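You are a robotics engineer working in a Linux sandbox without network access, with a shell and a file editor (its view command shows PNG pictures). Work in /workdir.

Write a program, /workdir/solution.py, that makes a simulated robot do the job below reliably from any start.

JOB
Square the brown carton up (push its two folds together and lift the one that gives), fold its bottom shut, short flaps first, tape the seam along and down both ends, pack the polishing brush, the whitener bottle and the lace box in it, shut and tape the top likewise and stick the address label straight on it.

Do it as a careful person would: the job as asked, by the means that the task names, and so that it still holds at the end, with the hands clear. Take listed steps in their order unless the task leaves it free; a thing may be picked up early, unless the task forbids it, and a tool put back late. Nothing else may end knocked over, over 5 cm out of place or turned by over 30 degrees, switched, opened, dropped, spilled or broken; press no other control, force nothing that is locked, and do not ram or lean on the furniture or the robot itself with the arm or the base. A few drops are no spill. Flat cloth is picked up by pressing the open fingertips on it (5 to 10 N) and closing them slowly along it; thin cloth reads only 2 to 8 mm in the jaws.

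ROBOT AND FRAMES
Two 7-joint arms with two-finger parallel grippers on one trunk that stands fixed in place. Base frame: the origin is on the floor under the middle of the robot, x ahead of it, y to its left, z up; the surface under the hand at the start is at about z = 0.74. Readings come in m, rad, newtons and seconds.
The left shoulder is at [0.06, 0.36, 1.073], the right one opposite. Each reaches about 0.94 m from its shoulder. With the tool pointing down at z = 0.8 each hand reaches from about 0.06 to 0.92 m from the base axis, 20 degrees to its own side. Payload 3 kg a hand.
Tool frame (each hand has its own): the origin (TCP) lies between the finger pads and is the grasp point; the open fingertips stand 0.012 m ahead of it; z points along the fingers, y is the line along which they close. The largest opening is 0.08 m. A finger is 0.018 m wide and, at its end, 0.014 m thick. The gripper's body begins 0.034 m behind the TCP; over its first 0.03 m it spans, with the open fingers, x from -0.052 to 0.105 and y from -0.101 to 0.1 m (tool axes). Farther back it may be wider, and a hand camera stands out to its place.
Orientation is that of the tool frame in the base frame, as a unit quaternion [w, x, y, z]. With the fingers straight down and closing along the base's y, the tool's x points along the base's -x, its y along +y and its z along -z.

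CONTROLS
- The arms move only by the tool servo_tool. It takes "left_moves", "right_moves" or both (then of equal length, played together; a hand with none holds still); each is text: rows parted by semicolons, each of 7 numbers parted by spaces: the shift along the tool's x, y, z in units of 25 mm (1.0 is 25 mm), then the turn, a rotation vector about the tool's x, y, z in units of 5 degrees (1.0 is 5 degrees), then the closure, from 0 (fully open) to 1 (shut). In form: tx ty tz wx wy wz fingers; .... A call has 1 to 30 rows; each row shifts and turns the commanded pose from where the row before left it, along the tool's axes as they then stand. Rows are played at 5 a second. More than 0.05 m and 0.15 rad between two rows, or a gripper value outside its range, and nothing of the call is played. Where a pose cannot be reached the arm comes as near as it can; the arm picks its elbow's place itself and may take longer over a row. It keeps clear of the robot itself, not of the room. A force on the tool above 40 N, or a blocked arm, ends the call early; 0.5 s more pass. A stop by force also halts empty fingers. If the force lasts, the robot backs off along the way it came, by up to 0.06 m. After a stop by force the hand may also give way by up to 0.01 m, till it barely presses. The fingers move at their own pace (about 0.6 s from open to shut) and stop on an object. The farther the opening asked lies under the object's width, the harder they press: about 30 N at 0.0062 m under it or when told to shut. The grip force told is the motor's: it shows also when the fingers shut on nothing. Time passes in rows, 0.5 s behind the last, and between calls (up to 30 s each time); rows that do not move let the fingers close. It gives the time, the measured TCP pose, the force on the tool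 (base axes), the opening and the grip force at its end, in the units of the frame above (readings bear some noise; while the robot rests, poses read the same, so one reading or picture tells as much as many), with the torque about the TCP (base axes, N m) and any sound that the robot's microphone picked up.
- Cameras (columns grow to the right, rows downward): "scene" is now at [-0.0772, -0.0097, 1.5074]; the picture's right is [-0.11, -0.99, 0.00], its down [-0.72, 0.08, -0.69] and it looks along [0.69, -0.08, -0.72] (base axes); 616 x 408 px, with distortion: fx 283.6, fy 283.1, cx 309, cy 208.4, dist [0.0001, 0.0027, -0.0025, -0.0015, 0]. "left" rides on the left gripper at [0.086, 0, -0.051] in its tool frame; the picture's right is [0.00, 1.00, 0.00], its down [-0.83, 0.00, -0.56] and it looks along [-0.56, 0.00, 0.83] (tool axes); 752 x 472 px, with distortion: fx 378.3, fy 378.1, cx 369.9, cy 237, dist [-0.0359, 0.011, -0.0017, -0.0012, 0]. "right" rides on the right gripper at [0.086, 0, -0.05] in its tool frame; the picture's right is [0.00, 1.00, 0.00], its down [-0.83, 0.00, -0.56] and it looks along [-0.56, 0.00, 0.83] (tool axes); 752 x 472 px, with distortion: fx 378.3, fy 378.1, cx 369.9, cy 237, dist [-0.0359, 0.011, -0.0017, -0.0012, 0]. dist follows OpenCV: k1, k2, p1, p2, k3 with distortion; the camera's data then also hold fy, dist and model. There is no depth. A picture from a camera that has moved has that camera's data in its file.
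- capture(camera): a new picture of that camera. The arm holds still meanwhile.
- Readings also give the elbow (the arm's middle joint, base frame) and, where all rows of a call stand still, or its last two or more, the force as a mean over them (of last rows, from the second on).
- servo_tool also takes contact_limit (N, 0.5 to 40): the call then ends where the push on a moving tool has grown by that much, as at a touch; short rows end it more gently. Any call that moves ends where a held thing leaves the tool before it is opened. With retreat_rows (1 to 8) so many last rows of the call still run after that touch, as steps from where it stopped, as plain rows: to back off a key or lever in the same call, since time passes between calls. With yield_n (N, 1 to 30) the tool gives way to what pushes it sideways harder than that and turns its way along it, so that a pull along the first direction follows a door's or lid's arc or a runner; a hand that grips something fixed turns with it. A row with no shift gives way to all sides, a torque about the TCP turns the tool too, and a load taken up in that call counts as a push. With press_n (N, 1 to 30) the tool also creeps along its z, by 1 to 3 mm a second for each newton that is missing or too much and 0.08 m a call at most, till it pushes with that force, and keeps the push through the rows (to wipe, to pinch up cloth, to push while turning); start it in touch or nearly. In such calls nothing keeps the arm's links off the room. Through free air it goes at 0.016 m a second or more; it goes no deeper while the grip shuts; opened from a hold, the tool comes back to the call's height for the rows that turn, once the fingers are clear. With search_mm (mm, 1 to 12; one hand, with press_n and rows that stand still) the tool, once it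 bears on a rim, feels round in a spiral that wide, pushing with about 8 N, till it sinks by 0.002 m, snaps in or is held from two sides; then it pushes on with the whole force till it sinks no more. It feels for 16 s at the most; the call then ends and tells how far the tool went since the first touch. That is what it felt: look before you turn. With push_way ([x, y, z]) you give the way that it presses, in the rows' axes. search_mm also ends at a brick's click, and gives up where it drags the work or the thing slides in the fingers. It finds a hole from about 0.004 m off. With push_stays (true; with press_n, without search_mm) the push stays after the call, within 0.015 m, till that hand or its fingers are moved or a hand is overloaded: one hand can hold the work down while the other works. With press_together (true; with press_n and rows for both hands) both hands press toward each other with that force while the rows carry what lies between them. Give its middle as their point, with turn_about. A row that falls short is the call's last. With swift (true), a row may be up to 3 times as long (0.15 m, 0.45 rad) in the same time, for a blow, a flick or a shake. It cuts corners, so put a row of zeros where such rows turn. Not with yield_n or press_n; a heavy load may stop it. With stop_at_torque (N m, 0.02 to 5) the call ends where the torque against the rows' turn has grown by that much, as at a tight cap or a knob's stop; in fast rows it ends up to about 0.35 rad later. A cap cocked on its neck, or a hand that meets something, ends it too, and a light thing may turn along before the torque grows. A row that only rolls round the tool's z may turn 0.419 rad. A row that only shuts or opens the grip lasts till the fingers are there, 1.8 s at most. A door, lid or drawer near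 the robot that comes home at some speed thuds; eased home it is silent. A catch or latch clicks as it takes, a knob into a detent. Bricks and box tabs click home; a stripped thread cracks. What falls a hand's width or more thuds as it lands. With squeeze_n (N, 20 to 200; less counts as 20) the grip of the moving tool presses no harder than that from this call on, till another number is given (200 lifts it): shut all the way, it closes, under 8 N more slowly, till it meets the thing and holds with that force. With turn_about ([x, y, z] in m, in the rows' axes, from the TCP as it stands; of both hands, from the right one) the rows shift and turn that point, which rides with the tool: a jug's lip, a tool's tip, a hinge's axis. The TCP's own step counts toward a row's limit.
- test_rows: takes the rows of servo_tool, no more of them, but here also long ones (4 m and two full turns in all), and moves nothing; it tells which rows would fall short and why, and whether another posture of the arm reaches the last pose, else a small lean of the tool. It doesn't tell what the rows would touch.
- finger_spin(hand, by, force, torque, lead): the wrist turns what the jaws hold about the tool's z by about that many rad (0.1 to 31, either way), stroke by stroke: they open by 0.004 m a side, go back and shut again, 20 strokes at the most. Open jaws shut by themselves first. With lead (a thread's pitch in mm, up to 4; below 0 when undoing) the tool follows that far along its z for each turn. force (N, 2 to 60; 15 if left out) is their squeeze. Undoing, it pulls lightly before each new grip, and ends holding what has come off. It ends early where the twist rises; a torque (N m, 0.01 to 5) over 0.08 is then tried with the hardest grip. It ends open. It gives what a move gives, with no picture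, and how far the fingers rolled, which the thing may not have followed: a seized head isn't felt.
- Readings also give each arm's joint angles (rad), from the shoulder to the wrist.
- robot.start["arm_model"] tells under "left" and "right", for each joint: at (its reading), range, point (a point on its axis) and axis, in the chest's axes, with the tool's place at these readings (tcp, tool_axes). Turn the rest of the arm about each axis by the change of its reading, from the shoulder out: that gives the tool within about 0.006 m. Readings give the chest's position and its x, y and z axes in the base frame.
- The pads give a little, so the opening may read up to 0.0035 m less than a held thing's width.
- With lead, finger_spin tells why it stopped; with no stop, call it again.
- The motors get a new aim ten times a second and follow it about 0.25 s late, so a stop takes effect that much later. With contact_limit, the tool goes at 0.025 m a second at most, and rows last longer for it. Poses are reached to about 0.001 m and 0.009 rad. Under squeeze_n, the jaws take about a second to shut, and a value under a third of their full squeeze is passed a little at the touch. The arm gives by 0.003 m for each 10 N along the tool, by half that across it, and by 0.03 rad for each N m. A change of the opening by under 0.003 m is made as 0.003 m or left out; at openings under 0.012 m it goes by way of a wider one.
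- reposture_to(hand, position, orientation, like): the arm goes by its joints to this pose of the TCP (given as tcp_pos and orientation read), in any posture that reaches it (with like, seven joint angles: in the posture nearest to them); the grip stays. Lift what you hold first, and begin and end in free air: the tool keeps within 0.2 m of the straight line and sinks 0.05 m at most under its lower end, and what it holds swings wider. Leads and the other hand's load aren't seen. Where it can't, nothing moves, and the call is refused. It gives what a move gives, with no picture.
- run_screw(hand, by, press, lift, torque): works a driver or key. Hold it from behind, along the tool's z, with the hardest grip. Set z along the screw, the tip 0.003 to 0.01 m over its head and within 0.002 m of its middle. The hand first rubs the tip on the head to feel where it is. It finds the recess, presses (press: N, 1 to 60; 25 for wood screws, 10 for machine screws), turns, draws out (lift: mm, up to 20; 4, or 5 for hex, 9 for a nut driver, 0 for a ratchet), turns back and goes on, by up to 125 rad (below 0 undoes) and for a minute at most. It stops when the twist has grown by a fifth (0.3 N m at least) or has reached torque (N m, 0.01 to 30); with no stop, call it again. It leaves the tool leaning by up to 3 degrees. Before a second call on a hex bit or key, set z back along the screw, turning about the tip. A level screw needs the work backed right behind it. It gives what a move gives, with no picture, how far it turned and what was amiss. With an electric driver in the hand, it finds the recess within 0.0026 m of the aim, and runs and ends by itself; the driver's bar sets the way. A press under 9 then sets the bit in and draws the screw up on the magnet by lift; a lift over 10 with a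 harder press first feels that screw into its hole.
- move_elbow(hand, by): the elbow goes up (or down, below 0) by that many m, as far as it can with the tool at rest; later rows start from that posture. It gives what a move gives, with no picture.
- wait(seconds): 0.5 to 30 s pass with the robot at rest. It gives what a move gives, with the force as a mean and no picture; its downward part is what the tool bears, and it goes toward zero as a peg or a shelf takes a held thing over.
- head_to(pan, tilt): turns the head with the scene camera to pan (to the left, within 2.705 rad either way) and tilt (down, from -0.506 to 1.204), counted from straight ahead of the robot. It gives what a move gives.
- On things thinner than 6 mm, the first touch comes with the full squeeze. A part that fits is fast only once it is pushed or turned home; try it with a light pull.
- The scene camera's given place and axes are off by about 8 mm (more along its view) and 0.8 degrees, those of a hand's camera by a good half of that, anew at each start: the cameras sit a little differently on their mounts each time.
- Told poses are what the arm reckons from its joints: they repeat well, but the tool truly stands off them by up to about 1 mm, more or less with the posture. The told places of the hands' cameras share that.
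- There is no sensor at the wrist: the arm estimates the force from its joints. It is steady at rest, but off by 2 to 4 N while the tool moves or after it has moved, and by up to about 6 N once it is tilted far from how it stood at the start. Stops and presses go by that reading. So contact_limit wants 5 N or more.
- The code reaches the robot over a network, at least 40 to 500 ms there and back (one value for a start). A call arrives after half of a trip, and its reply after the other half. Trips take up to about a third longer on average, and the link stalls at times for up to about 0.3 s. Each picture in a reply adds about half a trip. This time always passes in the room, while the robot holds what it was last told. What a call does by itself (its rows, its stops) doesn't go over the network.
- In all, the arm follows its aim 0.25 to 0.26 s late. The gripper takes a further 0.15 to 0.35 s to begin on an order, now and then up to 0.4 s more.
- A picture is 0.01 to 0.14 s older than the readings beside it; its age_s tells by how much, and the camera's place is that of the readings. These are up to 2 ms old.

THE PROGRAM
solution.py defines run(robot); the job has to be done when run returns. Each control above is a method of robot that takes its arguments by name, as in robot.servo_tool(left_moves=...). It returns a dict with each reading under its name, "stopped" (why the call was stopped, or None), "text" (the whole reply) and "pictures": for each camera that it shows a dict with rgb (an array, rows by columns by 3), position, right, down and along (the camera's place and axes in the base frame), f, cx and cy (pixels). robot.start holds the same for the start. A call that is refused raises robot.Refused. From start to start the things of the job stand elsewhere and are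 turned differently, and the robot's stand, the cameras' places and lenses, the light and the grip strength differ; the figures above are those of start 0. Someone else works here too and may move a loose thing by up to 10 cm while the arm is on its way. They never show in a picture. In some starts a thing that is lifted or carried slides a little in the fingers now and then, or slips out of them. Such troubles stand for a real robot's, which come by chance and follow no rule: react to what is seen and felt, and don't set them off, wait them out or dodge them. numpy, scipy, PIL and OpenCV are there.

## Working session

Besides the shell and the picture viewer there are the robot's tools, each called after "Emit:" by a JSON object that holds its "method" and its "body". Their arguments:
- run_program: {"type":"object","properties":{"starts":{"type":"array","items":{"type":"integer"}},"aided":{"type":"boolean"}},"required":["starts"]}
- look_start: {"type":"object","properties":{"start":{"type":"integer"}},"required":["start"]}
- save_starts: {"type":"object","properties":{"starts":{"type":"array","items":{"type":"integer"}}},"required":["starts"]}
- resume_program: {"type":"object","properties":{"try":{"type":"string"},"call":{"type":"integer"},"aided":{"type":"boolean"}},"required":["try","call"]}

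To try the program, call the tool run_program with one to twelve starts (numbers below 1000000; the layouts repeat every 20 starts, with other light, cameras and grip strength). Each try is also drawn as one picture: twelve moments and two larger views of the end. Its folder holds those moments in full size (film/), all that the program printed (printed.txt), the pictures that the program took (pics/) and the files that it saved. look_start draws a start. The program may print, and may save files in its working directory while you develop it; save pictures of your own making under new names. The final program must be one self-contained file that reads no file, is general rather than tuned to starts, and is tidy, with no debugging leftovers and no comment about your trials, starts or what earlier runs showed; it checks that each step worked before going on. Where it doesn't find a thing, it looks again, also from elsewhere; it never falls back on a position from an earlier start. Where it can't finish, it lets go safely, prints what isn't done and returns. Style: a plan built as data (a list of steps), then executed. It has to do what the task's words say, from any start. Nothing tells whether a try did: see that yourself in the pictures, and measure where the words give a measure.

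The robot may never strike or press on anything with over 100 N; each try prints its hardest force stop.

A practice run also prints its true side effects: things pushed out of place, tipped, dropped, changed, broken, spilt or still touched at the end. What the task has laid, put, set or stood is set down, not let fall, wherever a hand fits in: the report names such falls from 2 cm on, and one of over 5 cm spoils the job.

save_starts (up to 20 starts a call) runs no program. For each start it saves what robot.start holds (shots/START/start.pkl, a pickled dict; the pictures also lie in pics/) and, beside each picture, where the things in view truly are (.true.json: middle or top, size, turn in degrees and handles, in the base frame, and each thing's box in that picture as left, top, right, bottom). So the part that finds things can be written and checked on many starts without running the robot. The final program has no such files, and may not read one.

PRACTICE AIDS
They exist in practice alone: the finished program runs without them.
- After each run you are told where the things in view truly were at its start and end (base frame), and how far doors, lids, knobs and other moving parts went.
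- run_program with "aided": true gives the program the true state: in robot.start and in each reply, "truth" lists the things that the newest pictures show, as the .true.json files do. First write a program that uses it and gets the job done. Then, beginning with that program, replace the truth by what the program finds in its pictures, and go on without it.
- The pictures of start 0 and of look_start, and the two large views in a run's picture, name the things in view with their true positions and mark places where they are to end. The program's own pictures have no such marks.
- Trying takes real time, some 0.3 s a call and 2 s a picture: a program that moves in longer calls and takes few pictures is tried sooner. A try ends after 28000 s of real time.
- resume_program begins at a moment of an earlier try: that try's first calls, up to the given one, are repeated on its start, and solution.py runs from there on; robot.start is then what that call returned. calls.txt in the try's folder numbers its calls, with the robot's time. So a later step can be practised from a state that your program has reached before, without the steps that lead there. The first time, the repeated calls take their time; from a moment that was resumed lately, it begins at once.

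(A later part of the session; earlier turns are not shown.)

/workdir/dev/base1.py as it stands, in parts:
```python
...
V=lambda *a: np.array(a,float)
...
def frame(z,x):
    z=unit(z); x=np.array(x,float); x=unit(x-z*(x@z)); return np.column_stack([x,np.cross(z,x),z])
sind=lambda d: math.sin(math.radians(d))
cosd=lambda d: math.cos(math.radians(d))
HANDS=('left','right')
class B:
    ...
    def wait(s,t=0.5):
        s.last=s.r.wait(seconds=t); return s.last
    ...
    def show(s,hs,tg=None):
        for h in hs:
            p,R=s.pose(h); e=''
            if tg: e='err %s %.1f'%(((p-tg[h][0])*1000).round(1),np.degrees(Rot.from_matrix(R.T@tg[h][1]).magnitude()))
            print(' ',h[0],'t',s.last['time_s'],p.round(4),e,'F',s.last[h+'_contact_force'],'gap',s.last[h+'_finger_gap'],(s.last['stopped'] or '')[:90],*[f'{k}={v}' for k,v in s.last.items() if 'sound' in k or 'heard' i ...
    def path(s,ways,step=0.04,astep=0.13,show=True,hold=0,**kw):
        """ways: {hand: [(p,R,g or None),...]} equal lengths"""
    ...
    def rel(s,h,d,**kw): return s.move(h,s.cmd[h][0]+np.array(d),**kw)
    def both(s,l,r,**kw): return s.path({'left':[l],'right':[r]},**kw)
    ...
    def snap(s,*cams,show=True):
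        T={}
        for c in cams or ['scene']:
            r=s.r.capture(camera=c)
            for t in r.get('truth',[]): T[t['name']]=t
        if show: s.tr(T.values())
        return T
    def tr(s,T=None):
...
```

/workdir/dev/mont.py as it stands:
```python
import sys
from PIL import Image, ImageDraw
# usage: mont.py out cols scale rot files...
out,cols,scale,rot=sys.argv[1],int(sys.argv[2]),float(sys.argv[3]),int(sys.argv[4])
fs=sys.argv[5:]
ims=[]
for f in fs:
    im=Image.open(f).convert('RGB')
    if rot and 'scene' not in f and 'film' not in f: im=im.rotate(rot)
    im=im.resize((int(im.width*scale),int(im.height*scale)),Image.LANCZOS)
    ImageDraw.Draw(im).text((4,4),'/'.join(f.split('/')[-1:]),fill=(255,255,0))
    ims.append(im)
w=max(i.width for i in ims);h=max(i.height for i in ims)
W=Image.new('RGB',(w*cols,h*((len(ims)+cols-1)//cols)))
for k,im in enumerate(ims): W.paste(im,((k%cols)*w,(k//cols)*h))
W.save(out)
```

Emit:
{"method": "run_program", "body": {"starts": [4], "aided": true}}

```text
start 4: the program ran to its end; ended at 34 s after 21 calls; force stops 0; side effects: none; picture: runs/004_start4/film.png
truly, at the start (base frame, m): brown carton middle [0.43, -0.065, 0.742], turned -90.0 degrees; polishing brush middle [0.375, 0.137, 0.759], turned 168.0 degrees; brown carton inside top [0.385, -0.065, 0.828], turned -90.0 degrees; whitener bottle middle [0.444, 0.233, 0.775], turned 16.0 degrees; lace box middle [0.348, 0.26, 0.755], turned -9.0 degrees; address label middle [0.54, 0.18, 0.815], turned -90.0 degrees; leaflet middle [0.799, -0.15, 0.873], turned -90.0 degrees; label feeder middle [0.566, 0.18, 0.777], turned -90.0 degrees; steel rod middle [0.455, 0.452, 0.762], turned 0.0 degrees; brown carton back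 top flap middle [0.524, -0.235, 0.752], turned to 0.0 degrees (shut 90.0, open 0.0); steel rod middle [0.455, 0.486, 0.762], turned 0.0 degrees; brown carton front top flap middle [0.524, -0.065, 0.742], turned to 0.0 degrees (shut 90.0, open 0.0); brown carton left top flap middle [0.52, -0.03, 0.749], turned to 0.0 degrees (shut 90.0, open 0.0); steel rod middle [0.455, 0.52, 0.762], turned 0.0 degrees; brown carton back wall middle [0.43, -0.235, 0.752], turned to 178.0 degrees (shut 90.0, open 0.0); steel rod middle [0.455, 0.554, 0.762], turned 0.0 degrees
truly, at the end (base frame, m): brown carton middle [0.43, -0.064, 0.742], turned -90.0 degrees; polishing brush middle [0.375, 0.137, 0.759], turned 168.0 degrees; brown carton inside top [0.385, -0.064, 0.828], turned -90.0 degrees; whitener bottle middle [0.444, 0.233, 0.775], turned 16.0 degrees; lace box middle [0.348, 0.26, 0.755], turned -9.0 degrees; address label middle [0.54, 0.18, 0.815], turned -90.0 degrees; brown carton left wall middle [0.43, -0.029, 0.749], turned to 2.0 degrees (shut 90.0, open 0.0); brown carton left top flap middle [0.52, -0.029, 0.749], turned to 0.0 degrees (shut 90.0, open 0.0); brown carton left bottom flap middle [0.34, -0.029, 0.749], turned to 0.0 degrees (shut 90.0, open 0.0); brown carton front top flap middle [0.524, -0.064, 0.742], turned to 0.0 degrees (shut 90.0, open 0.0); red tape gun middle [0.454, -0.486, 0.769], turned 10.0 degrees; brown carton front bottom flap middle [0.336, -0.065, 0.742], turned to 0.0 degrees (shut 90.0, open 0.0); label feeder middle [0.566, 0.18, 0.777], turned -90.0 degrees; brown carton back wall middle [0.43, -0.234, 0.752], turned to 178.0 degrees (shut 90.0, open 0.0); brown carton back top flap middle [0.524, -0.234, 0.752], turned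 to 0.0 degrees (shut 90.0, open 0.0); brown carton back bottom flap middle [0.336, -0.234, 0.752], turned to 0.0 degrees (shut 90.0, open 0.0)
truly, parts that move: brown carton back top flap turns from 90 (shut) to 0 (open) degrees: 0 at the start, 0 to 0 on the way, 0 at the end; brown carton front top flap turns from 90 (shut) to 0 (open) degrees: 0 at the start, 0 to 0 on the way, 0 at the end; brown carton left top flap turns from 90 (shut) to 0 (open) degrees: 0 at the start, 0 to 0 on the way, 0 at the end; brown carton back wall turns from 90 (shut) to 0 (open) degrees: 178 at the start, 178 to 178 on the way, 178 at the end; brown carton left wall turns from 90 (shut) to 0 (open) degrees: 2 at the start, 2 to 2 on the way, 2 at the end; brown carton left bottom flap turns from 90 (shut) to 0 (open) degrees: 0 at the start, 0 to 0 on the way, 0 at the end; brown carton back bottom flap turns from 90 (shut) to 0 (open) degrees: 0 at the start, 0 to 0 on the way, 0 at the end; brown carton front bottom flap turns from 90 (shut) to 0 (open) degrees: 0 at the start, 0 to 0 on the way, 0 at the end
 0.5] gap 0.0 
  l t 10.3 [0.4447 0.0661 0.754 ] err [-0.3  0.1  0. ] 0.2 F [-1.2, -0.3, 0.0] gap 0.0 
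  r t 10.3 [ 0.4448 -0.3658  0.754 ] err [-0.2  0.2  0. ] 0.2 F [-0.1, 0.2, 0.6] gap 0.0 
  l t 11.8 [0.4442 0.065  0.7542] err [-0.8  0.   0.2] 0.2 F [-1.3, -0.7, 0.0] gap 0.0 
  r t 11.8 [ 0.445  -0.3648  0.7541] err [0.  0.2 0.1] 0.2 F [-0.7, -0.2, 0.7] gap 0.0 
  l t 13.2 [0.4453 0.0639 0.754 ] err [ 0.3 -0.1  0. ] 0.2 F [-1.2, -1.1, 0.2] gap 0.0 
  r t 13.2 [ 0.4453 -0.3638  0.754 ] err [0.3 0.2 0. ] 0.2 F [-0.8, -0.1, 0.6] gap 0.0 
   T: C [0.43, -0.065, 0.742] yaw -90.0 tilt 0 in [0.385, -0.065, 0.828] LW=2 LTF=0 BW=178 LBF=0 BTF=0 FTF=0 BBF=0 FBF=0
  r t 16.3 [ 0.445  -0.3635  0.7659] err [ 0.  -0.4  0.1] 0.2 F [0.1, 0.4, -1.1] gap 0.0 
  l t 16.3 [0.4453 0.0638 0.7541]  F [-1.3, -1.2, 0.2] gap 0.0 
   T: C [0.43, -0.064, 0.742] yaw -90.0 tilt 0 in [0.385, -0.064, 0.828] LW=2 LTF=0 BW=178 LBF=0 FTF=0 BTF=0 BBF=0 FBF=0
  r t 18.5 [ 0.4452 -0.3608  0.783 ] err [ 0.2 -0.5 -0.4] 0.2 F [-0.4, 1.1, -0.9] gap 0.0 
  l t 18.5 [0.4453 0.0639 0.7541]  F [-1.3, -1.2, 0.2] gap 0.0 
   T: C [0.43, -0.064, 0.742] yaw -90.0 tilt 0 in [0.385, -0.064, 0.828] LW=2 LTF=0 BW=178 LBF=0 FTF=0 BTF=0 FBF=0 BBF=0
  r t 20.5 [ 0.4448 -0.3514  0.8122] err [-0.2  0.2  0.4] 0.2 F [-0.6, -0.1, -1.5] gap 0.0 
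  l t 20.5 [0.4453 0.0639 0.7541]  F [-1.3, -1.2, 0.2] gap 0.0 
   T: C [0.43, -0.064, 0.742] yaw -90.0 tilt 0 in [0.385, -0.064, 0.828] LW=2 LTF=0 BW=178 LBF=0 FTF=0 BTF=0 FBF=0 BBF=0
  r t 22.6 [ 0.4451 -0.3387  0.8381] err [ 0.1 -0.5 -0.1] 0.2 F [0.5, 0.7, -1.3] gap 0.0 
  l t 22.6 [0.4453 0.0639 0.7541]  F [-1.4, -1.3, 0.2] gap 0.0 
   T: C [0.43, -0.064, 0.742] yaw -90.0 tilt 0 in [0.385, -0.064, 0.828] LW=2 LTF=0 BW=178 LBF=0 FTF=0 BTF=0 FBF=0 BBF=0
  r t 24.6 [ 0.4451 -0.3101  0.8723] err [ 0.1 -0.2 -0.1] 0.2 F [1.3, -1.0, -1.5] gap 0.0 
  l t 24.6 [0.4453 0.0639 0.7541]  F [-1.0, -1.3, -0.3] gap 0.0 
   T: C [0.43, -0.064, 0.742] yaw -90.0 tilt 0 in [0.385, -0.064, 0.828] LW=2 LTF=0 LBF=0 BW=178 FTF=0 BTF=0 FBF=0 BBF=0
   T: C [0.43, -0.064, 0.742] yaw -90.0 tilt 0 in [0.385, -0.064, 0.828] LW=2 LTF=0 LBF=0 BW=178 FTF=0 BTF=0 FBF=0 BBF=0
  r t 26.9 [ 0.4447 -0.3701  0.8928] err [-0.3 -0.2  0.4] 0.3 F [-1.2, -0.2, 1.2] gap 0.0 
   T: C [0.43, -0.064, 0.742] yaw -90.0 tilt 0 in [0.385, -0.064, 0.828] LW=2 LTF=0 LBF=0 FTF=0 FBF=0 BW=178 BTF=0 BBF=0
   T: C [0.43, -0.064, 0.742] yaw -90.0 tilt 0 in [0.385, -0.064, 0.828] LW=2 LTF=0 LBF=0 FTF=0 FBF=0 BW=178 BTF=0 BBF=0
```

```bash
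cd /workdir; R=$(ls -d runs/* | tail -1); cat $R/printed.txt | cut -c1-200 | head -30; python3 dev/mont.py my/m.png 3 0.8 180 $(ls $R/pics/*.png | tail -n +4)
```

```text
  l t 5.1 [0.4446 0.0746 0.8998] err [-0.4 -0.4 -0.2] 0.2 F [0.2, -1.1, 0.9] gap 0.0 
  r t 5.1 [ 0.4454 -0.3748  0.9006] err [0.4 0.2 0.6] 0.1 F [1.1, 1.7, 0.6] gap 0.0 
  l t 6.8 [0.4442 0.0748 0.7543] err [-0.8 -0.2  0.3] 0.1 F [-0.7, -1.6, 1.9] gap 0.0 
  r t 6.8 [ 0.4449 -0.3743  0.754 ] err [-0.1  0.7  0. ] 0.2 F [0.8, 0.7, 0.5] gap 0.0 
   T: C [0.43, -0.065, 0.742] yaw -90.0 tilt 0 in [0.385, -0.065, 0.828] LW=2 LTF=0 BW=178 LBF=0 BTF=0 FTF=0 BBF=0 FBF=0
  l t 8.8 [0.4447 0.0676 0.7539] err [-0.3 -0.4 -0.1] 0.2 F [-1.0, -0.4, 0.2] gap 0.0 
  r t 8.8 [ 0.4453 -0.368   0.7539] err [ 0.3  0.  -0.1] 0.2 F [0.5, 0.2, 0.5] gap 0.0 
  l t 10.3 [0.4447 0.0661 0.754 ] err [-0.3  0.1  0. ] 0.2 F [-1.2, -0.3, 0.0] gap 0.0 
  r t 10.3 [ 0.4448 -0.3658  0.754 ] err [-0.2  0.2  0. ] 0.2 F [-0.1, 0.2, 0.6] gap 0.0 
  l t 11.8 [0.4442 0.065  0.7542] err [-0.8  0.   0.2] 0.2 F [-1.3, -0.7, 0.0] gap 0.0 
  r t 11.8 [ 0.445  -0.3648  0.7541] err [0.  0.2 0.1] 0.2 F [-0.7, -0.2, 0.7] gap 0.0 
  l t 13.2 [0.4453 0.0639 0.754 ] err [ 0.3 -0.1  0. ] 0.2 F [-1.2, -1.1, 0.2] gap 0.0 
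  r t 13.2 [ 0.4453 -0.3638  0.754 ] err [0.3 0.2 0. ] 0.2 F [-0.8, -0.1, 0.6] gap 0.0 
   T: C [0.43, -0.065, 0.742] yaw -90.0 tilt 0 in [0.385, -0.065, 0.828] LW=2 LTF=0 BW=178 LBF=0 BTF=0 FTF=0 BBF=0 FBF=0
  r t 16.3 [ 0.445  -0.3635  0.7659] err [ 0.  -0.4  0.1] 0.2 F [0.1, 0.4, -1.1] gap 0.0 
  l t 16.3 [0.4453 0.0638 0.7541]  F [-1.3, -1.2, 0.2] gap 0.0 
   T: C [0.43, -0.064, 0.742] yaw -90.0 tilt 0 in [0.385, -0.064, 0.828] LW=2 LTF=0 BW=178 LBF=0 FTF=0 BTF=0 BBF=0 FBF=0
  r t 18.5 [ 0.4452 -0.3608  0.783 ] err [ 0.2 -0.5 -0.4] 0.2 F [-0.4, 1.1, -0.9] gap 0.0 
  l t 18.5 [0.4453 0.0639 0.7541]  F [-1.3, -1.2, 0.2] gap 0.0 
   T: C [0.43, -0.064, 0.742] yaw -90.0 tilt 0 in [0.385, -0.064, 0.828] LW=2 LTF=0 BW=178 LBF=0 FTF=0 BTF=0 FBF=0 BBF=0
  r t 20.5 [ 0.4448 -0.3514  0.8122] err [-0.2  0.2  0.4] 0.2 F [-0.6, -0.1, -1.5] gap 0.0 
  l t 20.5 [0.4453 0.0639 0.7541]  F [-1.3, -1.2, 0.2] gap 0.0 
   T: C [0.43, -0.064, 0.742] yaw -90.0 tilt 0 in [0.385, -0.064, 0.828] LW=2 LTF=0 BW=178 LBF=0 FTF=0 BTF=0 FBF=0 BBF=0
  r t 22.6 [ 0.4451 -0.3387  0.8381] err [ 0.1 -0.5 -0.1] 0.2 F [0.5, 0.7, -1.3] gap 0.0 
  l t 22.6 [0.4453 0.0639 0.7541]  F [-1.4, -1.3, 0.2] gap 0.0 
   T: C [0.43, -0.064, 0.742] yaw -90.0 tilt 0 in [0.385, -0.064, 0.828] LW=2 LTF=0 BW=178 LBF=0 FTF=0 BTF=0 FBF=0 BBF=0
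  r t 24.6 [ 0.4451 -0.3101  0.8723] err [ 0.1 -0.2 -0.1] 0.2 F [1.3, -1.0, -1.5] gap 0.0 
  l t 24.6 [0.4453 0.0639 0.7541]  F [-1.0, -1.3, -0.3] gap 0.0 
   T: C [0.43, -0.064, 0.742] yaw -90.0 tilt 0 in [0.385, -0.064, 0.828] LW=2 LTF=0 LBF=0 BW=178 FTF=0 BTF=0 FBF=0 BBF=0
   T: C [0.43, -0.064, 0.742] yaw -90.0 tilt 0 in [0.385, -0.064, 0.828] LW=2 LTF=0 LBF=0 BW=178 FTF=0 BTF=0 FBF=0 BBF=0
```

View /workdir/my/m.png

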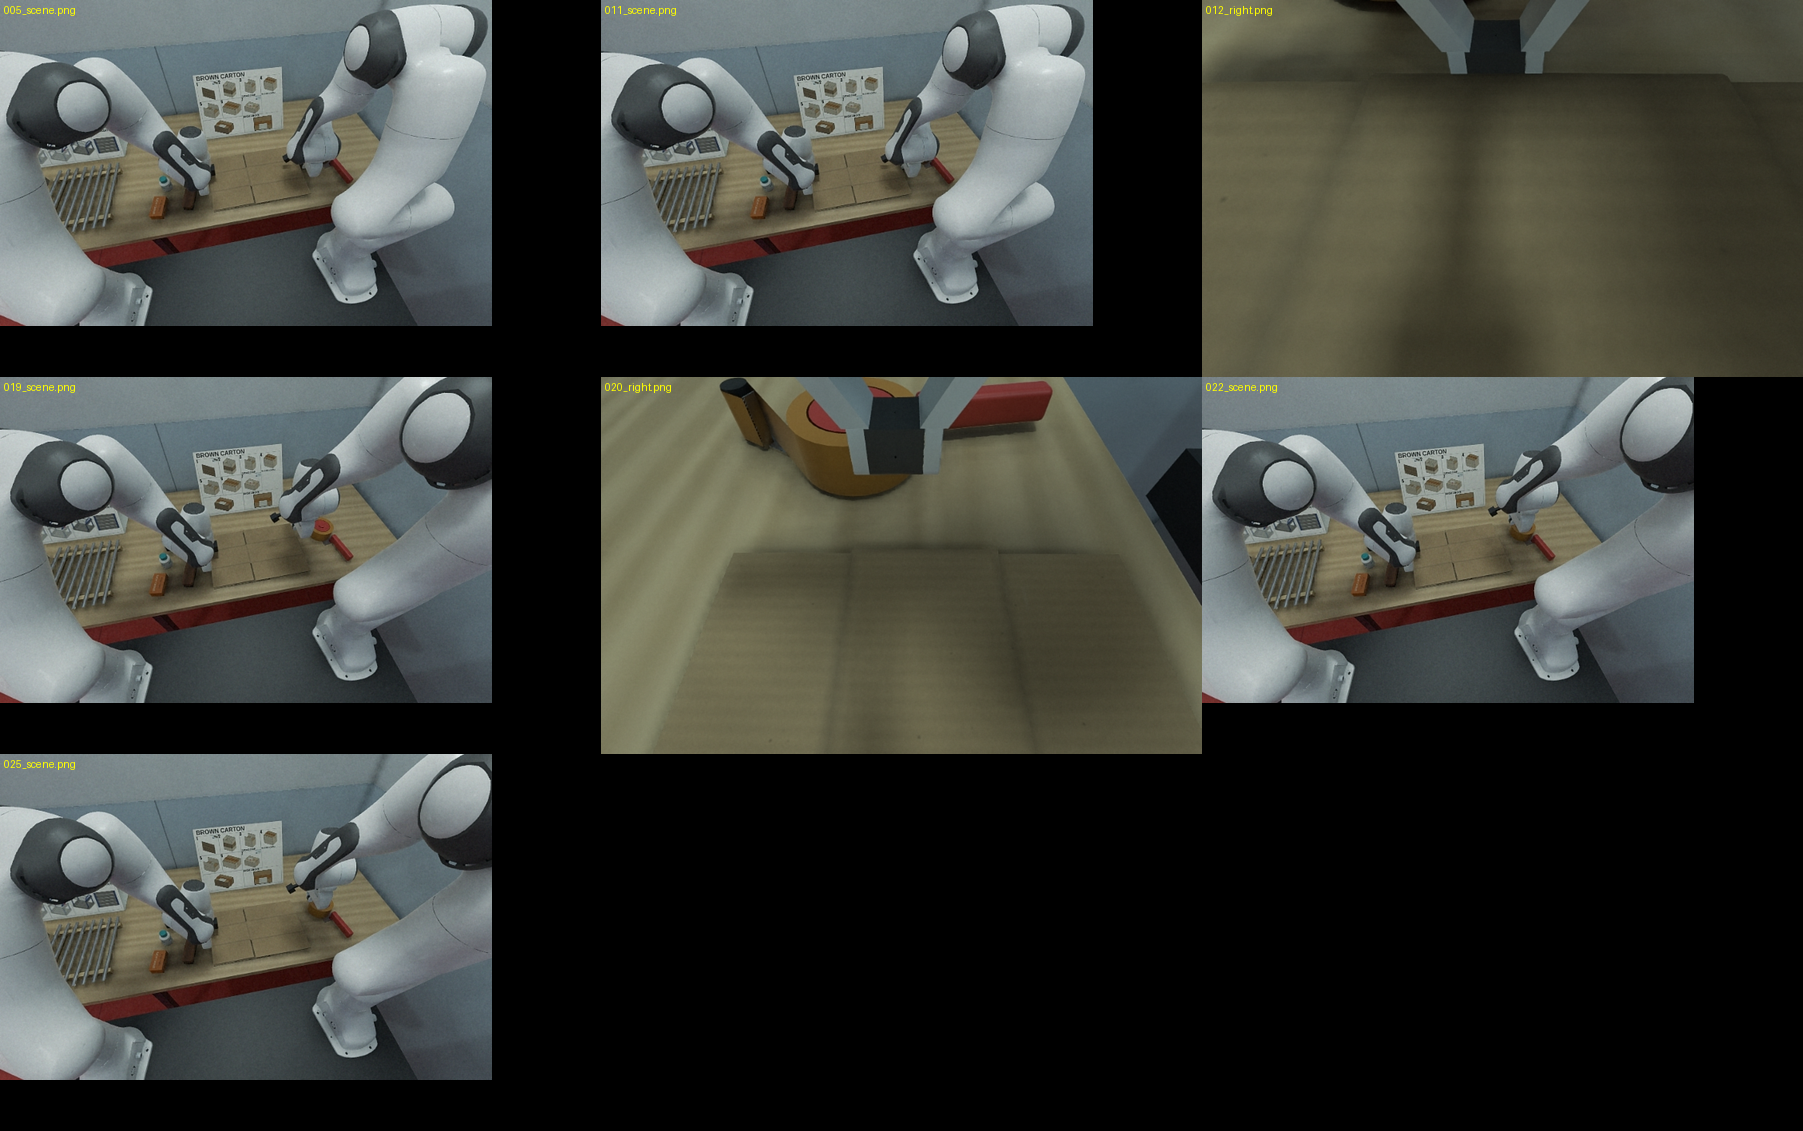

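```bash
cd /workdir; cat dev/base1.py - > solution.py <<'E'
def run(robot):
    b=B(robot)
    RR=frame([0,0,-1],[0,1,0]); x=0.445
    for k in range(10):
        b.rel('left',[0,-0.001,0],hold=2,show=False)
        if b.last['left_contact_force'][1]>8: break
    b.show(HANDS); b.snap()
    p0=b.cmd['right'][0]
    for a0,a1 in ((0,4),(4,10),(10,20),(20,30),(30,45)):
        W=[(p0+V(0,0.17*(cosd(2)-cosd(a+2)),0.17*(sind(a+2)-sind(2))),RR) for a in np.linspace(a0,a1,5)[1:]]
        b.path({'right':W},hold=2); b.tr()
    b.snap('scene','right')
    b.rel('right',[0,-0.06,0.02]); b.snap('scene')
    b.wait(5); b.tr()
E
```

```text
(no output)
```

Emit:
{"method": "resume_program", "body": {"try": "004_start4", "call": 8, "aided": true}}

```text
start 4: the program ran to its end; ended at 45 s after 19 calls; force stops 1, the hardest at 46 N; side effects: none; picture: runs/005_start4/film.png
truly, at the start (base frame, m): brown carton middle [0.43, -0.065, 0.742], turned -90.0 degrees; polishing brush middle [0.375, 0.137, 0.759], turned 168.0 degrees; brown carton inside top [0.385, -0.065, 0.828], turned -90.0 degrees; whitener bottle middle [0.444, 0.233, 0.775], turned 16.0 degrees; lace box middle [0.348, 0.26, 0.755], turned -9.0 degrees; address label middle [0.54, 0.18, 0.815], turned -90.0 degrees; leaflet middle [0.799, -0.15, 0.873], turned -90.0 degrees; label feeder middle [0.566, 0.18, 0.777], turned -90.0 degrees; steel rod middle [0.455, 0.452, 0.762], turned 0.0 degrees; brown carton back top flap middle [0.524, -0.235, 0.752], turned to 0.0 degrees (shut 90.0, open 0.0); steel rod middle [0.455, 0.486, 0.762], turned 0.0 degrees; brown carton front top flap middle [0.524, -0.065, 0.742], turned to 0.0 degrees (shut 90.0, open 0.0); brown carton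 left top flap middle [0.52, -0.03, 0.749], turned to 0.0 degrees (shut 90.0, open 0.0); steel rod middle [0.455, 0.52, 0.762], turned 0.0 degrees; brown carton back wall middle [0.43, -0.235, 0.752], turned to 178.0 degrees (shut 90.0, open 0.0); steel rod middle [0.455, 0.554, 0.762], turned 0.0 degrees
truly, at the end (base frame, m): brown carton middle [0.43, -0.06, 0.742], turned -90.0 degrees; polishing brush middle [0.375, 0.137, 0.759], turned 168.0 degrees; brown carton inside top [0.386, -0.06, 0.828], turned -90.0 degrees; whitener bottle middle [0.444, 0.233, 0.775], turned 16.0 degrees; lace box middle [0.348, 0.26, 0.755], turned -9.0 degrees; address label middle [0.54, 0.18, 0.815], turned -90.0 degrees; brown carton left wall middle [0.43, -0.025, 0.749], turned to 2.0 degrees (shut 90.0, open 0.0); brown carton left top flap middle [0.52, -0.025, 0.748], turned to 0.3 degrees (shut 90.0, open 0.0); red tape gun middle [0.454, -0.486, 0.769], turned 10.0 degrees; brown carton left bottom flap middle [0.341, -0.025, 0.748], turned to 0.3 degrees (shut 90.0, open 0.0); brown carton front top flap middle [0.524, -0.06, 0.742], turned to 0.0 degrees (shut 90.0, open 0.0); label feeder middle [0.566, 0.18, 0.777], turned -90.0 degrees; brown carton front bottom flap middle [0.337, -0.06, 0.742], turned to 0.0 degrees (shut 90.0, open 0.0); brown carton back wall middle [0.43, -0.23, 0.752], turned to 178.0 degrees (shut 90.0, open 0.0); brown carton back top flap middle [0.524, -0.23, 0.751], turned to 0.4 degrees (shut 90.0, open 0.0); brown carton back bottom flap middle [0.336, -0.23, 0.751], turned to 0.4 degrees (shut 90.0, open 0.0)
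truly, parts that move: brown carton back top flap turns from 90 (shut) to 0 (open) degrees: 0 at the start, 0 to 0.4 on the way, 0.4 at the end; brown carton front top flap turns from 90 (shut) to 0 (open) degrees: 0 at the start, 0 to 0 on the way, 0 at the end; brown carton left top flap turns from 90 (shut) to 0 (open) degrees: 0 at the start, 0 to 0.3 on the way, 0.3 at the end; brown carton back wall turns from 90 (shut) to 0 (open) degrees: 178 at the start, 177.9 to 178 on the way, 178 at the end; brown carton left wall turns from 90 (shut) to 0 (open) degrees: 2 at the start, 2 to 2.1 on the way, 2 at the end; brown carton left bottom flap turns from 90 (shut) to 0 (open) degrees: 0 at the start, 0 to 0.3 on the way, 0.3 at the end; brown carton back bottom flap turns from 90 (shut) to 0 (open) degrees: 0 at the start, 0 to 0.4 on the way, 0.4 at the end; brown carton front bottom flap turns from 90 (shut) to 0 (open) degrees: 0 at the start, 0 to 0 on the way, 0 at the end
  l t 24.9 [0.4453 0.0598 0.7537]  F [-1.8, 9.0, 2.9] gap 0.0 
  r t 24.9 [ 0.4452 -0.3665  0.754 ]  F [-0.5, -9.4, 0.6] gap 0.0 
   T: C [0.43, -0.068, 0.742] yaw -90.0 tilt 0 in [0.385, -0.068, 0.828] LW=2 LTF=0 BW=178 LBF=0 BTF=0 FTF=0 BBF=0 FBF=0
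  r t 27.5 [ 0.4445 -0.3663  0.7661] err [-0.8 -3.2  0.3] 0.5 F [-1.7, -12.5, 0.0] gap 0.0 
   T: C [0.43, -0.068, 0.745] yaw -90.0 tilt 1 in [0.385, -0.066, 0.831] LW=2 LTF=0 BW=178 LBF=0 FTF=0 BTF=0 BBF=0 FBF=0
  r t 29.6 [ 0.4448 -0.3644  0.7833] err [-0.5 -4.1 -0.1] 0.5 F [-0.1, -14.7, -1.0] gap 0.0 
   T: C [0.43, -0.067, 0.75] yaw -90.0 tilt 4 in [0.385, -0.061, 0.836] LW=2 LTF=0 BW=178 LBF=0 FTF=0 BTF=0 FBF=0 BBF=0
  r t 31.6 [ 0.4454 -0.3584  0.8125] err [ 0.1 -6.8  0.7] 0.5 F [0.1, -21.8, 2.0] gap 0.0 
   T: C [0.43, -0.064, 0.758] yaw -90.0 tilt 8 in [0.385, -0.052, 0.844] LW=2 LTF=0 BW=178 LBF=0 FTF=0 BTF=0 FBF=0 BBF=0
  r t 33.7 [ 0.4454 -0.3483  0.8407] err [  0.1 -10.1   2.5] 0.9 F [0.7, -35.2, 6.8] gap 0.0 
   T: C [0.431, -0.058, 0.767] yaw -90.0 tilt 12 in [0.386, -0.04, 0.851] LW=2 LTF=0 BW=178 LBF=0 FTF=0 BTF=0 FBF=0 BBF=0
  r t 35.0 [ 0.4456 -0.3443  0.8478] err [  0.3 -34.4 -24.6] 1.1 F [-0.6, 1.8, -0.5] gap 0.0 stopped in row 2 (right hand): the force on the tool passed its limit at 46 N (the reading
   T: C [0.43, -0.06, 0.742] yaw -90.0 tilt 0 in [0.386, -0.06, 0.828] LW=2 LTF=0 LBF=0 BW=178 FTF=0 BTF=0 FBF=0 BBF=0
   T: C [0.43, -0.06, 0.742] yaw -90.0 tilt 0 in [0.386, -0.06, 0.828] LW=2 LTF=0 LBF=0 BW=178 FTF=0 BTF=0 FBF=0 BBF=0
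  r t 38.1 [ 0.4469 -0.4051  0.8674] err [ 1.3 -0.8 -0.4] 0.3 F [-1.1, 0.3, -0.4] gap 0.0 
   T: C [0.43, -0.06, 0.742] yaw -90.0 tilt 0 in [0.386, -0.06, 0.828] LW=2 LTF=0 LBF=0 FTF=0 FBF=0 BW=178 BTF=0 BBF=0
   T: C [0.43, -0.06, 0.742] yaw -90.0 tilt 0 in [0.386, -0.06, 0.828] LW=2 LTF=0 LBF=0 FTF=0 FBF=0 BW=178 BTF=0 BBF=0
```

```bash
cd /workdir; cat dev/base1.py - > solution.py <<'E'
def run(robot):
    b=B(robot)
    x=0.43
    def P(h,y,z,lean):
        s=1 if h=='left' else -1
        R=frame([0,-s*sind(lean),-cosd(lean)],[0,1,0])
        return V(x,y,z)-R@V(-s*0.009,0,0.012),R,1
    for ll,zl,lr,zr in ((0,0.742,0,0.742),(8,0.7440,8,0.7495),(8,0.745,8,0.7485),(8,0.7435,8,0.751)):
        print('try',ll,zl,lr,zr)
        b.both(P('left',0.062,0.76,ll),P('right',-0.362,0.76,lr),show=False)
        b.both(P('left',0.062,zl,ll),P('right',-0.362,zr,lr),show=False)
        for d in (0.0,0.002,0.004,0.005,0.006,0.007,0.008,0.009):
            b.both(P('left',0.055-d,zl,ll),P('right',-0.355+d,zr,lr),hold=2,show=False,step=0.002)
            T={t['name']:t for t in b.last['truth']}
            a=T.get('brown carton left wall',{}).get('now')
            print(d,b.last['left_contact_force'],b.last['right_contact_force'],round(b.last['left_tcp_pos'][1]-b.last['right_tcp_pos'][1],4),a,T['brown carton']['centre'])
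            if abs(b.last['left_contact_force'][1])>29: break
        if a and a>4: break
        b.both(P('left',0.062,zl,ll),P('right',-0.362,zr,lr),show=False,step=0.004)
    b.snap('scene','left','right')
E
```

```text
(no output)
```

Emit:
{"method": "resume_program", "body": {"try": "004_start4", "call": 4, "aided": true}}

```text
start 4: the program ran to its end; ended at 74 s after 47 calls; force stops 1, the hardest at 50 N; side effects: wj carton left is still touched; picture: runs/006_start4/film.png
truly, at the start (base frame, m): brown carton middle [0.43, -0.065, 0.742], turned -90.0 degrees; polishing brush middle [0.375, 0.137, 0.759], turned 168.0 degrees; brown carton inside top [0.385, -0.065, 0.828], turned -90.0 degrees; whitener bottle middle [0.444, 0.233, 0.775], turned 16.0 degrees; lace box middle [0.348, 0.26, 0.755], turned -9.0 degrees; address label middle [0.54, 0.18, 0.815], turned -90.0 degrees; leaflet middle [0.799, -0.15, 0.873], turned -90.0 degrees; label feeder middle [0.566, 0.18, 0.777], turned -90.0 degrees; steel rod middle [0.455, 0.452, 0.762], turned 0.0 degrees; brown carton back top flap middle [0.524, -0.235, 0.752], turned to 0.0 degrees (shut 90.0, open 0.0); steel rod middle [0.455, 0.486, 0.762], turned 0.0 degrees; brown carton front top flap middle [0.524, -0.065, 0.742], turned to 0.0 degrees (shut 90.0, open 0.0); brown carton left top flap middle [0.52, -0.03, 0.749], turned to 0.0 degrees (shut 90.0, open 0.0); steel rod middle [0.455, 0.52, 0.762], turned 0.0 degrees; brown carton back wall middle [0.43, -0.235, 0.752], turned to 178.0 degrees (shut 90.0, open 0.0); steel rod middle [0.455, 0.554, 0.762], turned 0.0 degrees
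truly, at the end (base frame, m): brown carton middle [0.434, -0.048, 0.742], turned -91.0 degrees; polishing brush middle [0.375, 0.137, 0.759], turned 168.0 degrees; brown carton inside top [0.389, -0.047, 0.828], turned -91.0 degrees; whitener bottle middle [0.444, 0.233, 0.775], turned 16.0 degrees; lace box middle [0.348, 0.26, 0.755], turned -9.0 degrees; brown carton left wall middle [0.435, -0.013, 0.749], turned to 2.0 degrees (shut 90.0, open 0.0); red tape gun middle [0.454, -0.486, 0.769], turned 10.0 degrees; brown carton left bottom flap middle [0.345, -0.011, 0.749], turned to 0.0 degrees (shut 90.0, open 0.0); brown carton left top flap middle [0.524, -0.015, 0.749], turned to 0.0 degrees (shut 90.0, open 0.0); brown carton front bottom flap middle [0.34, -0.046, 0.742], turned to 0.0 degrees (shut 90.0, open 0.0); brown carton back wall middle [0.43, -0.218, 0.752], turned to 178.0 degrees (shut 90.0, open 0.0); brown carton front top flap middle [0.528, -0.05, 0.742], turned to 0.0 degrees (shut 90.0, open 0.0); brown carton back top flap middle [0.524, -0.22, 0.752], turned to 0.0 degrees (shut 90.0, open 0.0); brown carton back bottom flap middle [0.336, -0.216, 0.752], turned to 0.0 degrees (shut 90.0, open 0.0); steel rod middle [0.455, 0.452, 0.762], turned 0.0 degrees; steel rod middle [0.455, 0.486, 0.762], turned 0.0 degrees
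truly, parts that move: brown carton back top flap turns from 90 (shut) to 0 (open) degrees: 0 at the start, 0 to 0 on the way, 0 at the end; brown carton front top flap turns from 90 (shut) to 0 (open) degrees: 0 at the start, 0 to 0 on the way, 0 at the end; brown carton left top flap turns from 90 (shut) to 0 (open) degrees: 0 at the start, 0 to 0 on the way, 0 at the end; brown carton back wall turns from 90 (shut) to 0 (open) degrees: 178 at the start, 177.6 to 178 on the way, 178 at the end; brown carton left wall turns from 90 (shut) to 0 (open) degrees: 2 at the start, 2 to 2.4 on the way, 2 at the end; brown carton left bottom flap turns from 90 (shut) to 0 (open) degrees: 0 at the start, 0 to 0 on the way, 0 at the end; brown carton back bottom flap turns from 90 (shut) to 0 (open) degrees: 0 at the start, 0 to 0 on the way, 0 at the end; brown carton front bottom flap turns from 90 (shut) to 0 (open) degrees: 0 at the start, 0 to 0 on the way, 0 at the end
[1.2, 4.2, 2.4] [-0.6, -5.2, 0.5] 0.4265 2.0 [0.43, -0.064, 0.742]
0.004 [0.3, 9.9, 3.8] [-1.0, -11.7, 0.0] 0.4263 2.0 [0.43, -0.064, 0.742]
0.005 [-0.2, 12.0, 4.7] [-0.9, -11.9, -0.1] 0.4263 2.0 [0.43, -0.064, 0.742]
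0.006 [0.1, 14.4, 5.3] [-1.1, -15.3, -0.1] 0.4263 2.0 [0.43, -0.064, 0.742]
0.007 [0.4, 16.7, 5.8] [-1.1, -18.2, 0.1] 0.4263 2.0 [0.43, -0.064, 0.742]
0.008 [0.7, 19.1, 6.3] [-1.0, -21.0, 0.0] 0.4261 2.0 [0.43, -0.064, 0.742]
0.009 [1.0, 21.4, 6.8] [-1.0, -24.4, -0.1] 0.4262 2.0 [0.43, -0.064, 0.742]
try 8 0.744 8 0.7495
0.0 [1.0, -2.2, 1.8] [-0.6, -0.7, 0.2] 0.4304 2.0 [0.43, -0.065, 0.742]
0.002 [1.9, 2.6, 1.5] [-0.5, -5.0, 0.0] 0.4293 2.0 [0.43, -0.064, 0.742]
0.004 [0.7, 7.2, 1.0] [-0.2, -9.5, -0.4] 0.4286 2.0 [0.429, -0.064, 0.742]
0.005 [0.8, 10.4, 1.4] [-0.3, -12.4, -0.4] 0.4285 2.2 [0.43, -0.064, 0.742]
0.006 [0.7, 13.5, 2.0] [0.0, -15.5, -0.3] 0.4285 2.1 [0.43, -0.064, 0.742]
0.007 [0.4, 15.2, 2.1] [0.7, -17.8, -0.6] 0.4284 2.4 [0.43, -0.064, 0.742]
0.008 [0.7, 15.9, 2.0] [0.6, -19.5, -0.5] 0.4284 2.4 [0.43, -0.064, 0.742]
0.009 [0.7, 18.9, 2.4] [0.3, -21.9, -0.7] 0.4282 2.4 [0.43, -0.064, 0.742]
try 8 0.745 8 0.7485
0.0 [1.1, -1.5, 0.3] [-0.2, 0.3, -1.2] 0.431 2.0 [0.43, -0.064, 0.742]
0.002 [0.6, 2.2, 1.8] [0.2, -3.6, -0.8] 0.4294 2.0 [0.43, -0.065, 0.742]
0.004 [0.0, 7.4, 3.5] [0.2, -8.5, -0.9] 0.4293 2.0 [0.43, -0.064, 0.742]
0.005 [0.8, 12.2, 5.0] [-0.2, -11.4, -1.1] 0.4292 2.1 [0.429, -0.064, 0.742]
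0.006 [0.8, 12.2, 4.9] [-0.2, -12.3, 0.0] 0.4291 2.0 [0.429, -0.064, 0.742]
0.007 [2.0, 4.1, 6.5] [0.3, -8.7, 1.0] 0.4214 2.0 [0.429, -0.062, 0.742]
0.008 [1.6, 4.2, 6.7] [0.4, -8.6, 0.3] 0.4203 2.0 [0.429, -0.06, 0.742]
0.009 [0.4, 5.9, 8.6] [0.3, -8.7, 0.2] 0.4184 2.0 [0.429, -0.06, 0.742]
try 8 0.7435 8 0.751
0.0 [-1.6, 3.7, 12.8] [-0.5, -0.8, -0.7] 0.4326 2.0 [0.433, -0.052, 0.742]
0.002 [-1.7, 3.9, 13.3] [-0.8, -0.7, -0.4] 0.4288 2.0 [0.433, -0.054, 0.742]
0.004 [-1.4, 4.7, 13.6] [-0.9, -1.5, -0.3] 0.4248 2.0 [0.434, -0.056, 0.742]
0.005 [-1.8, 4.3, 13.1] [-1.0, -1.1, -0.2] 0.423 2.0 [0.434, -0.057, 0.742]
0.006 [-1.7, 4.0, 13.0] [-1.1, -1.8, -0.4] 0.4217 2.0 [0.434, -0.057, 0.742]
0.007 [-1.5, 3.6, 13.0] [-1.0, -2.6, 0.2] 0.4193 2.0 [0.434, -0.058, 0.742]
0.008 [-1.7, 6.6, 13.5] [-1.3, -4.5, -0.1] 0.4191 2.0 [0.434, -0.058, 0.742]
0.009 [-1.7, 9.3, 14.2] [-1.4, -7.4, -0.1] 0.4191 2.0 [0.434, -0.058, 0.742]
   T: C [0.434, -0.048, 0.742] yaw -91.0 tilt 0 in [0.389, -0.047, 0.828] LW=2 LBF=0 LTF=0 FBF=0 BW=178 FTF=0 BTF=0 BBF=0
```

```bash
cd /workdir; cat dev/base1.py - > solution.py <<'E'
def run(robot):
    b=B(robot)
    x=0.43
    def P(h,y,z,lean):
        s=1 if h=='left' else -1
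        R=frame([0,-s*sind(lean),-cosd(lean)],[0,1,0])
        return V(x,y,z)-R@V(-s*0.009,0,0.012),R,1
    ll,zl,lr,zr=6,0.7432,8,0.749
    b.both(P('left',0.062,0.76,ll),P('right',-0.362,0.76,lr),show=False)
    b.both(P('left',0.062,zl,ll),P('right',-0.362,zr,lr),show=False)
    d=0.007
    b.both(P('left',0.055-d,zl,ll),P('right',-0.355+d,zr,lr),hold=2,step=0.002)
    def rep():
        T={t['name']:t for t in b.last['truth']}
        print(b.last['left_contact_force'],b.last['right_contact_force'],T.get('brown carton left wall',{}).get('now'),T['brown carton']['centre'],T['brown carton']['tilt'],b.last['stopped'])
    for a0,a1 in ((0,1.5),(1.5,4),(4,10),(10,20),(20,30),(30,45)):
        W=[P('right',-0.355+d-0.006*min(1,a/20)+0.17*(cosd(2)-cosd(a+2)),zr+0.17*(sind(a+2)-sind(2)),lr) for a in np.linspace(a0,a1,5)[1:]]
        b.path({'right':W},hold=2,show=False); rep()
        if b.last['stopped']: return
    b.snap('scene','right')
    b.rel('right',[0,-0.06,0.0]); b.snap('scene')
    b.wait(5); b.tr()
E
```

```text
(no output)
```

Emit:
{"method": "resume_program", "body": {"try": "004_start4", "call": 4, "aided": true}}

```text
start 4: the program ran to its end; ended at 34 s after 14 calls; force stops 0; side effects: none; picture: runs/007_start4/film.png
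truly, at the start (base frame, m): brown carton middle [0.43, -0.065, 0.742], turned -90.0 degrees; polishing brush middle [0.375, 0.137, 0.759], turned 168.0 degrees; brown carton inside top [0.385, -0.065, 0.828], turned -90.0 degrees; whitener bottle middle [0.444, 0.233, 0.775], turned 16.0 degrees; lace box middle [0.348, 0.26, 0.755], turned -9.0 degrees; address label middle [0.54, 0.18, 0.815], turned -90.0 degrees; leaflet middle [0.799, -0.15, 0.873], turned -90.0 degrees; label feeder middle [0.566, 0.18, 0.777], turned -90.0 degrees; steel rod middle [0.455, 0.452, 0.762], turned 0.0 degrees; brown carton back top flap middle [0.524, -0.235, 0.752], turned to 0.0 degrees (shut 90.0, open 0.0); steel rod middle [0.455, 0.486, 0.762], turned 0.0 degrees; brown carton front top flap middle [0.524, -0.065, 0.742], turned to 0.0 degrees (shut 90.0, open 0.0); brown carton left top flap middle [0.52, -0.03, 0.749], turned to 0.0 degrees (shut 90.0, open 0.0); steel rod middle [0.455, 0.52, 0.762], turned 0.0 degrees; brown carton back wall middle [0.43, -0.235, 0.752], turned to 178.0 degrees (shut 90.0, open 0.0); steel rod middle [0.455, 0.554, 0.762], turned 0.0 degrees
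truly, at the end (base frame, m): brown carton middle [0.43, -0.073, 0.742], turned -90.0 degrees; polishing brush middle [0.375, 0.137, 0.759], turned 168.0 degrees; brown carton inside top [0.386, -0.073, 0.828], turned -90.0 degrees; whitener bottle middle [0.444, 0.233, 0.775], turned 16.0 degrees; lace box middle [0.348, 0.26, 0.755], turned -9.0 degrees; address label middle [0.54, 0.18, 0.815], turned -90.0 degrees; brown carton left wall middle [0.43, -0.036, 0.758], turned to 8.1 degrees (shut 90.0, open 0.0); brown carton left bottom flap middle [0.34, -0.036, 0.758], turned to 0.0 degrees (shut 90.0, open 0.0); brown carton left top flap middle [0.52, -0.037, 0.758], turned to 0.0 degrees (shut 90.0, open 0.0); red tape gun middle [0.454, -0.486, 0.769], turned 10.0 degrees; brown carton front bottom flap middle [0.337, -0.073, 0.742], turned to -0.0 degrees (shut 90.0, open 0.0); brown carton front top flap middle [0.524, -0.073, 0.742], turned to 0.0 degrees (shut 90.0, open 0.0); brown carton back wall middle [0.43, -0.241, 0.77], turned to 171.9 degrees (shut 90.0, open 0.0); brown carton right bottom flap middle [0.34, -0.277, 0.754], turned to -0.0 degrees (shut 90.0, open 0.0); label feeder middle [0.566, 0.18, 0.777], turned -90.0 degrees; brown carton back bottom flap middle [0.336, -0.241, 0.77], turned to 0.0 degrees (shut 90.0, open 0.0)
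truly, parts that move: brown carton back top flap turns from 90 (shut) to 0 (open) degrees: 0 at the start, 0 to 0 on the way, 0 at the end; brown carton front top flap turns from 90 (shut) to 0 (open) degrees: 0 at the start, 0 to 0 on the way, 0 at the end; brown carton left top flap turns from 90 (shut) to 0 (open) degrees: 0 at the start, 0 to 0 on the way, 0 at the end; brown carton back wall turns from 90 (shut) to 0 (open) degrees: 178 at the start, 131.9 to 178 on the way, 171.9 at the end; brown carton left wall turns from 90 (shut) to 0 (open) degrees: 2 at the start, 2 to 48.1 on the way, 8.1 at the end; brown carton left bottom flap turns from 90 (shut) to 0 (open) degrees: 0 at the start, 0 to 0 on the way, 0 at the end; brown carton back bottom flap turns from 90 (shut) to 0 (open) degrees: 0 at the start, 0 to 0 on the way, 0 at the end; brown carton front bottom flap turns from 90 (shut) to 0 (open) degrees: 0 at the start, 0 to 0 on the way, -0 at the end
  l t 12.3 [0.4308 0.0643 0.7548] err [0.8 6.1 0.6] 0.8 F [-1.1, 15.1, 4.6] gap 0.0 
  r t 12.3 [ 0.4311 -0.3637  0.7606] err [ 1.1 -5.1  1. ] 0.9 F [-1.1, -20.7, 0.4] gap 0.0 
[-0.9, 15.2, 4.6] [-1.0, -17.6, -0.7] 3.4 [0.431, -0.064, 0.742] 0 None
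[-0.8, 15.3, 4.5] [0.0, -16.8, -0.3] 6.0 [0.431, -0.064, 0.742] 0 None
[0.5, 13.9, 4.0] [-0.3, -12.1, 1.0] 12.1 [0.431, -0.065, 0.742] 0 None
[0.0, 9.5, 3.5] [0.4, -10.7, 0.9] 22.3 [0.431, -0.067, 0.742] 0 None
[0.0, 9.4, 2.8] [0.3, -9.8, 2.8] 32.3 [0.431, -0.068, 0.742] 0 None
[-0.1, 8.9, 1.5] [1.0, -10.0, 5.1] 48.1 [0.431, -0.069, 0.742] 0 None
   T: C [0.431, -0.069, 0.742] yaw -90.0 tilt 0 in [0.386, -0.069, 0.828] LW=48 LBF=0 LTF=0 BW=132 RBF=-0 BTF=0 BBF=0 FBF=0 FTF=0
  r t 27.1 [ 0.4304 -0.3699  0.8782] err [0.4 0.7 0.2] 0.2 F [-1.1, 1.0, 0.1] gap 0.0 
   T: C [0.43, -0.073, 0.742] yaw -90.0 tilt 0 in [0.386, -0.073, 0.828] LW=8 LBF=0 LTF=0 FBF=-0 FTF=0 BW=172 RBF=-0 BTF=0
   T: C [0.43, -0.073, 0.742] yaw -90.0 tilt 0 in [0.386, -0.073, 0.828] LW=8 LBF=0 LTF=0 FBF=-0 FTF=0 BW=172 RBF=-0 BBF=0
```

```bash
cd /workdir
cat dev/base1.py - > solution.py <<'E'
def run(robot):
    b=B(robot)
    x=0.43
    def P(h,y,z,lean):
        s=1 if h=='left' else -1
        R=frame([0,-s*sind(lean),-cosd(lean)],[0,1,0])
        return V(x,y,z)-R@V(-s*0.009,0,0.012),R,1
    def rep():
        T={t['name']:t for t in b.last['truth']}
        print(b.last['left_contact_force'],b.last['right_contact_force'],T.get('brown carton left wall',{}).get('now'),T['brown carton']['centre'],T['brown carton']['tilt'],b.last['stopped'])
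    yC=-0.303
    def st(th):
        lean=np.interp(th,[48,72],[6,22]); zl=0.7415+0.018*sind(lean)
        yA=yC+0.24+0.17*cosd(th)
        # stop: finger edge or box corner
        t=0.0035
        y1=yA+t/sind(th)-(zl-0.7435)/math.tan(math.radians(th))
        zb=zl+0.057*cosd(lean)+0.043*sind(lean); lat=0.043*cosd(lean)-0.057*sind(lean)
        y2=yA+t/sind(th)-(zb-0.7435)/math.tan(math.radians(th))+lat
        return P('left',max(y1,y2)-0.001,zl,lean),P('right',yC-0.002,0.7435+0.17*sind(th)-np.interp(th,[48,90],[0,0.003]),np.interp(th,[48,90],[8,15]))
    for a0,a1 in ((48,60),(60,75),(75,90),(90,100),(100,110)):
        W=[st(a) for a in np.linspace(a0,a1,6)[1:]]
        b.path({'left':[w[0] for w in W],'right':[w[1] for w in W]},hold=2,show=False); rep()
        if b.last['stopped']: return
    b.snap('scene','right')
    W=[P('right',yC-0.17*(cosd(a)-cosd(110))-0.002,0.7435+0.17*sind(a)-0.003,15) for a in range(105,45,-5)]
    b.path({'right':W},show=False); b.snap('scene')
    b.wait(5); b.tr()
E
```

```text
(no output)
```

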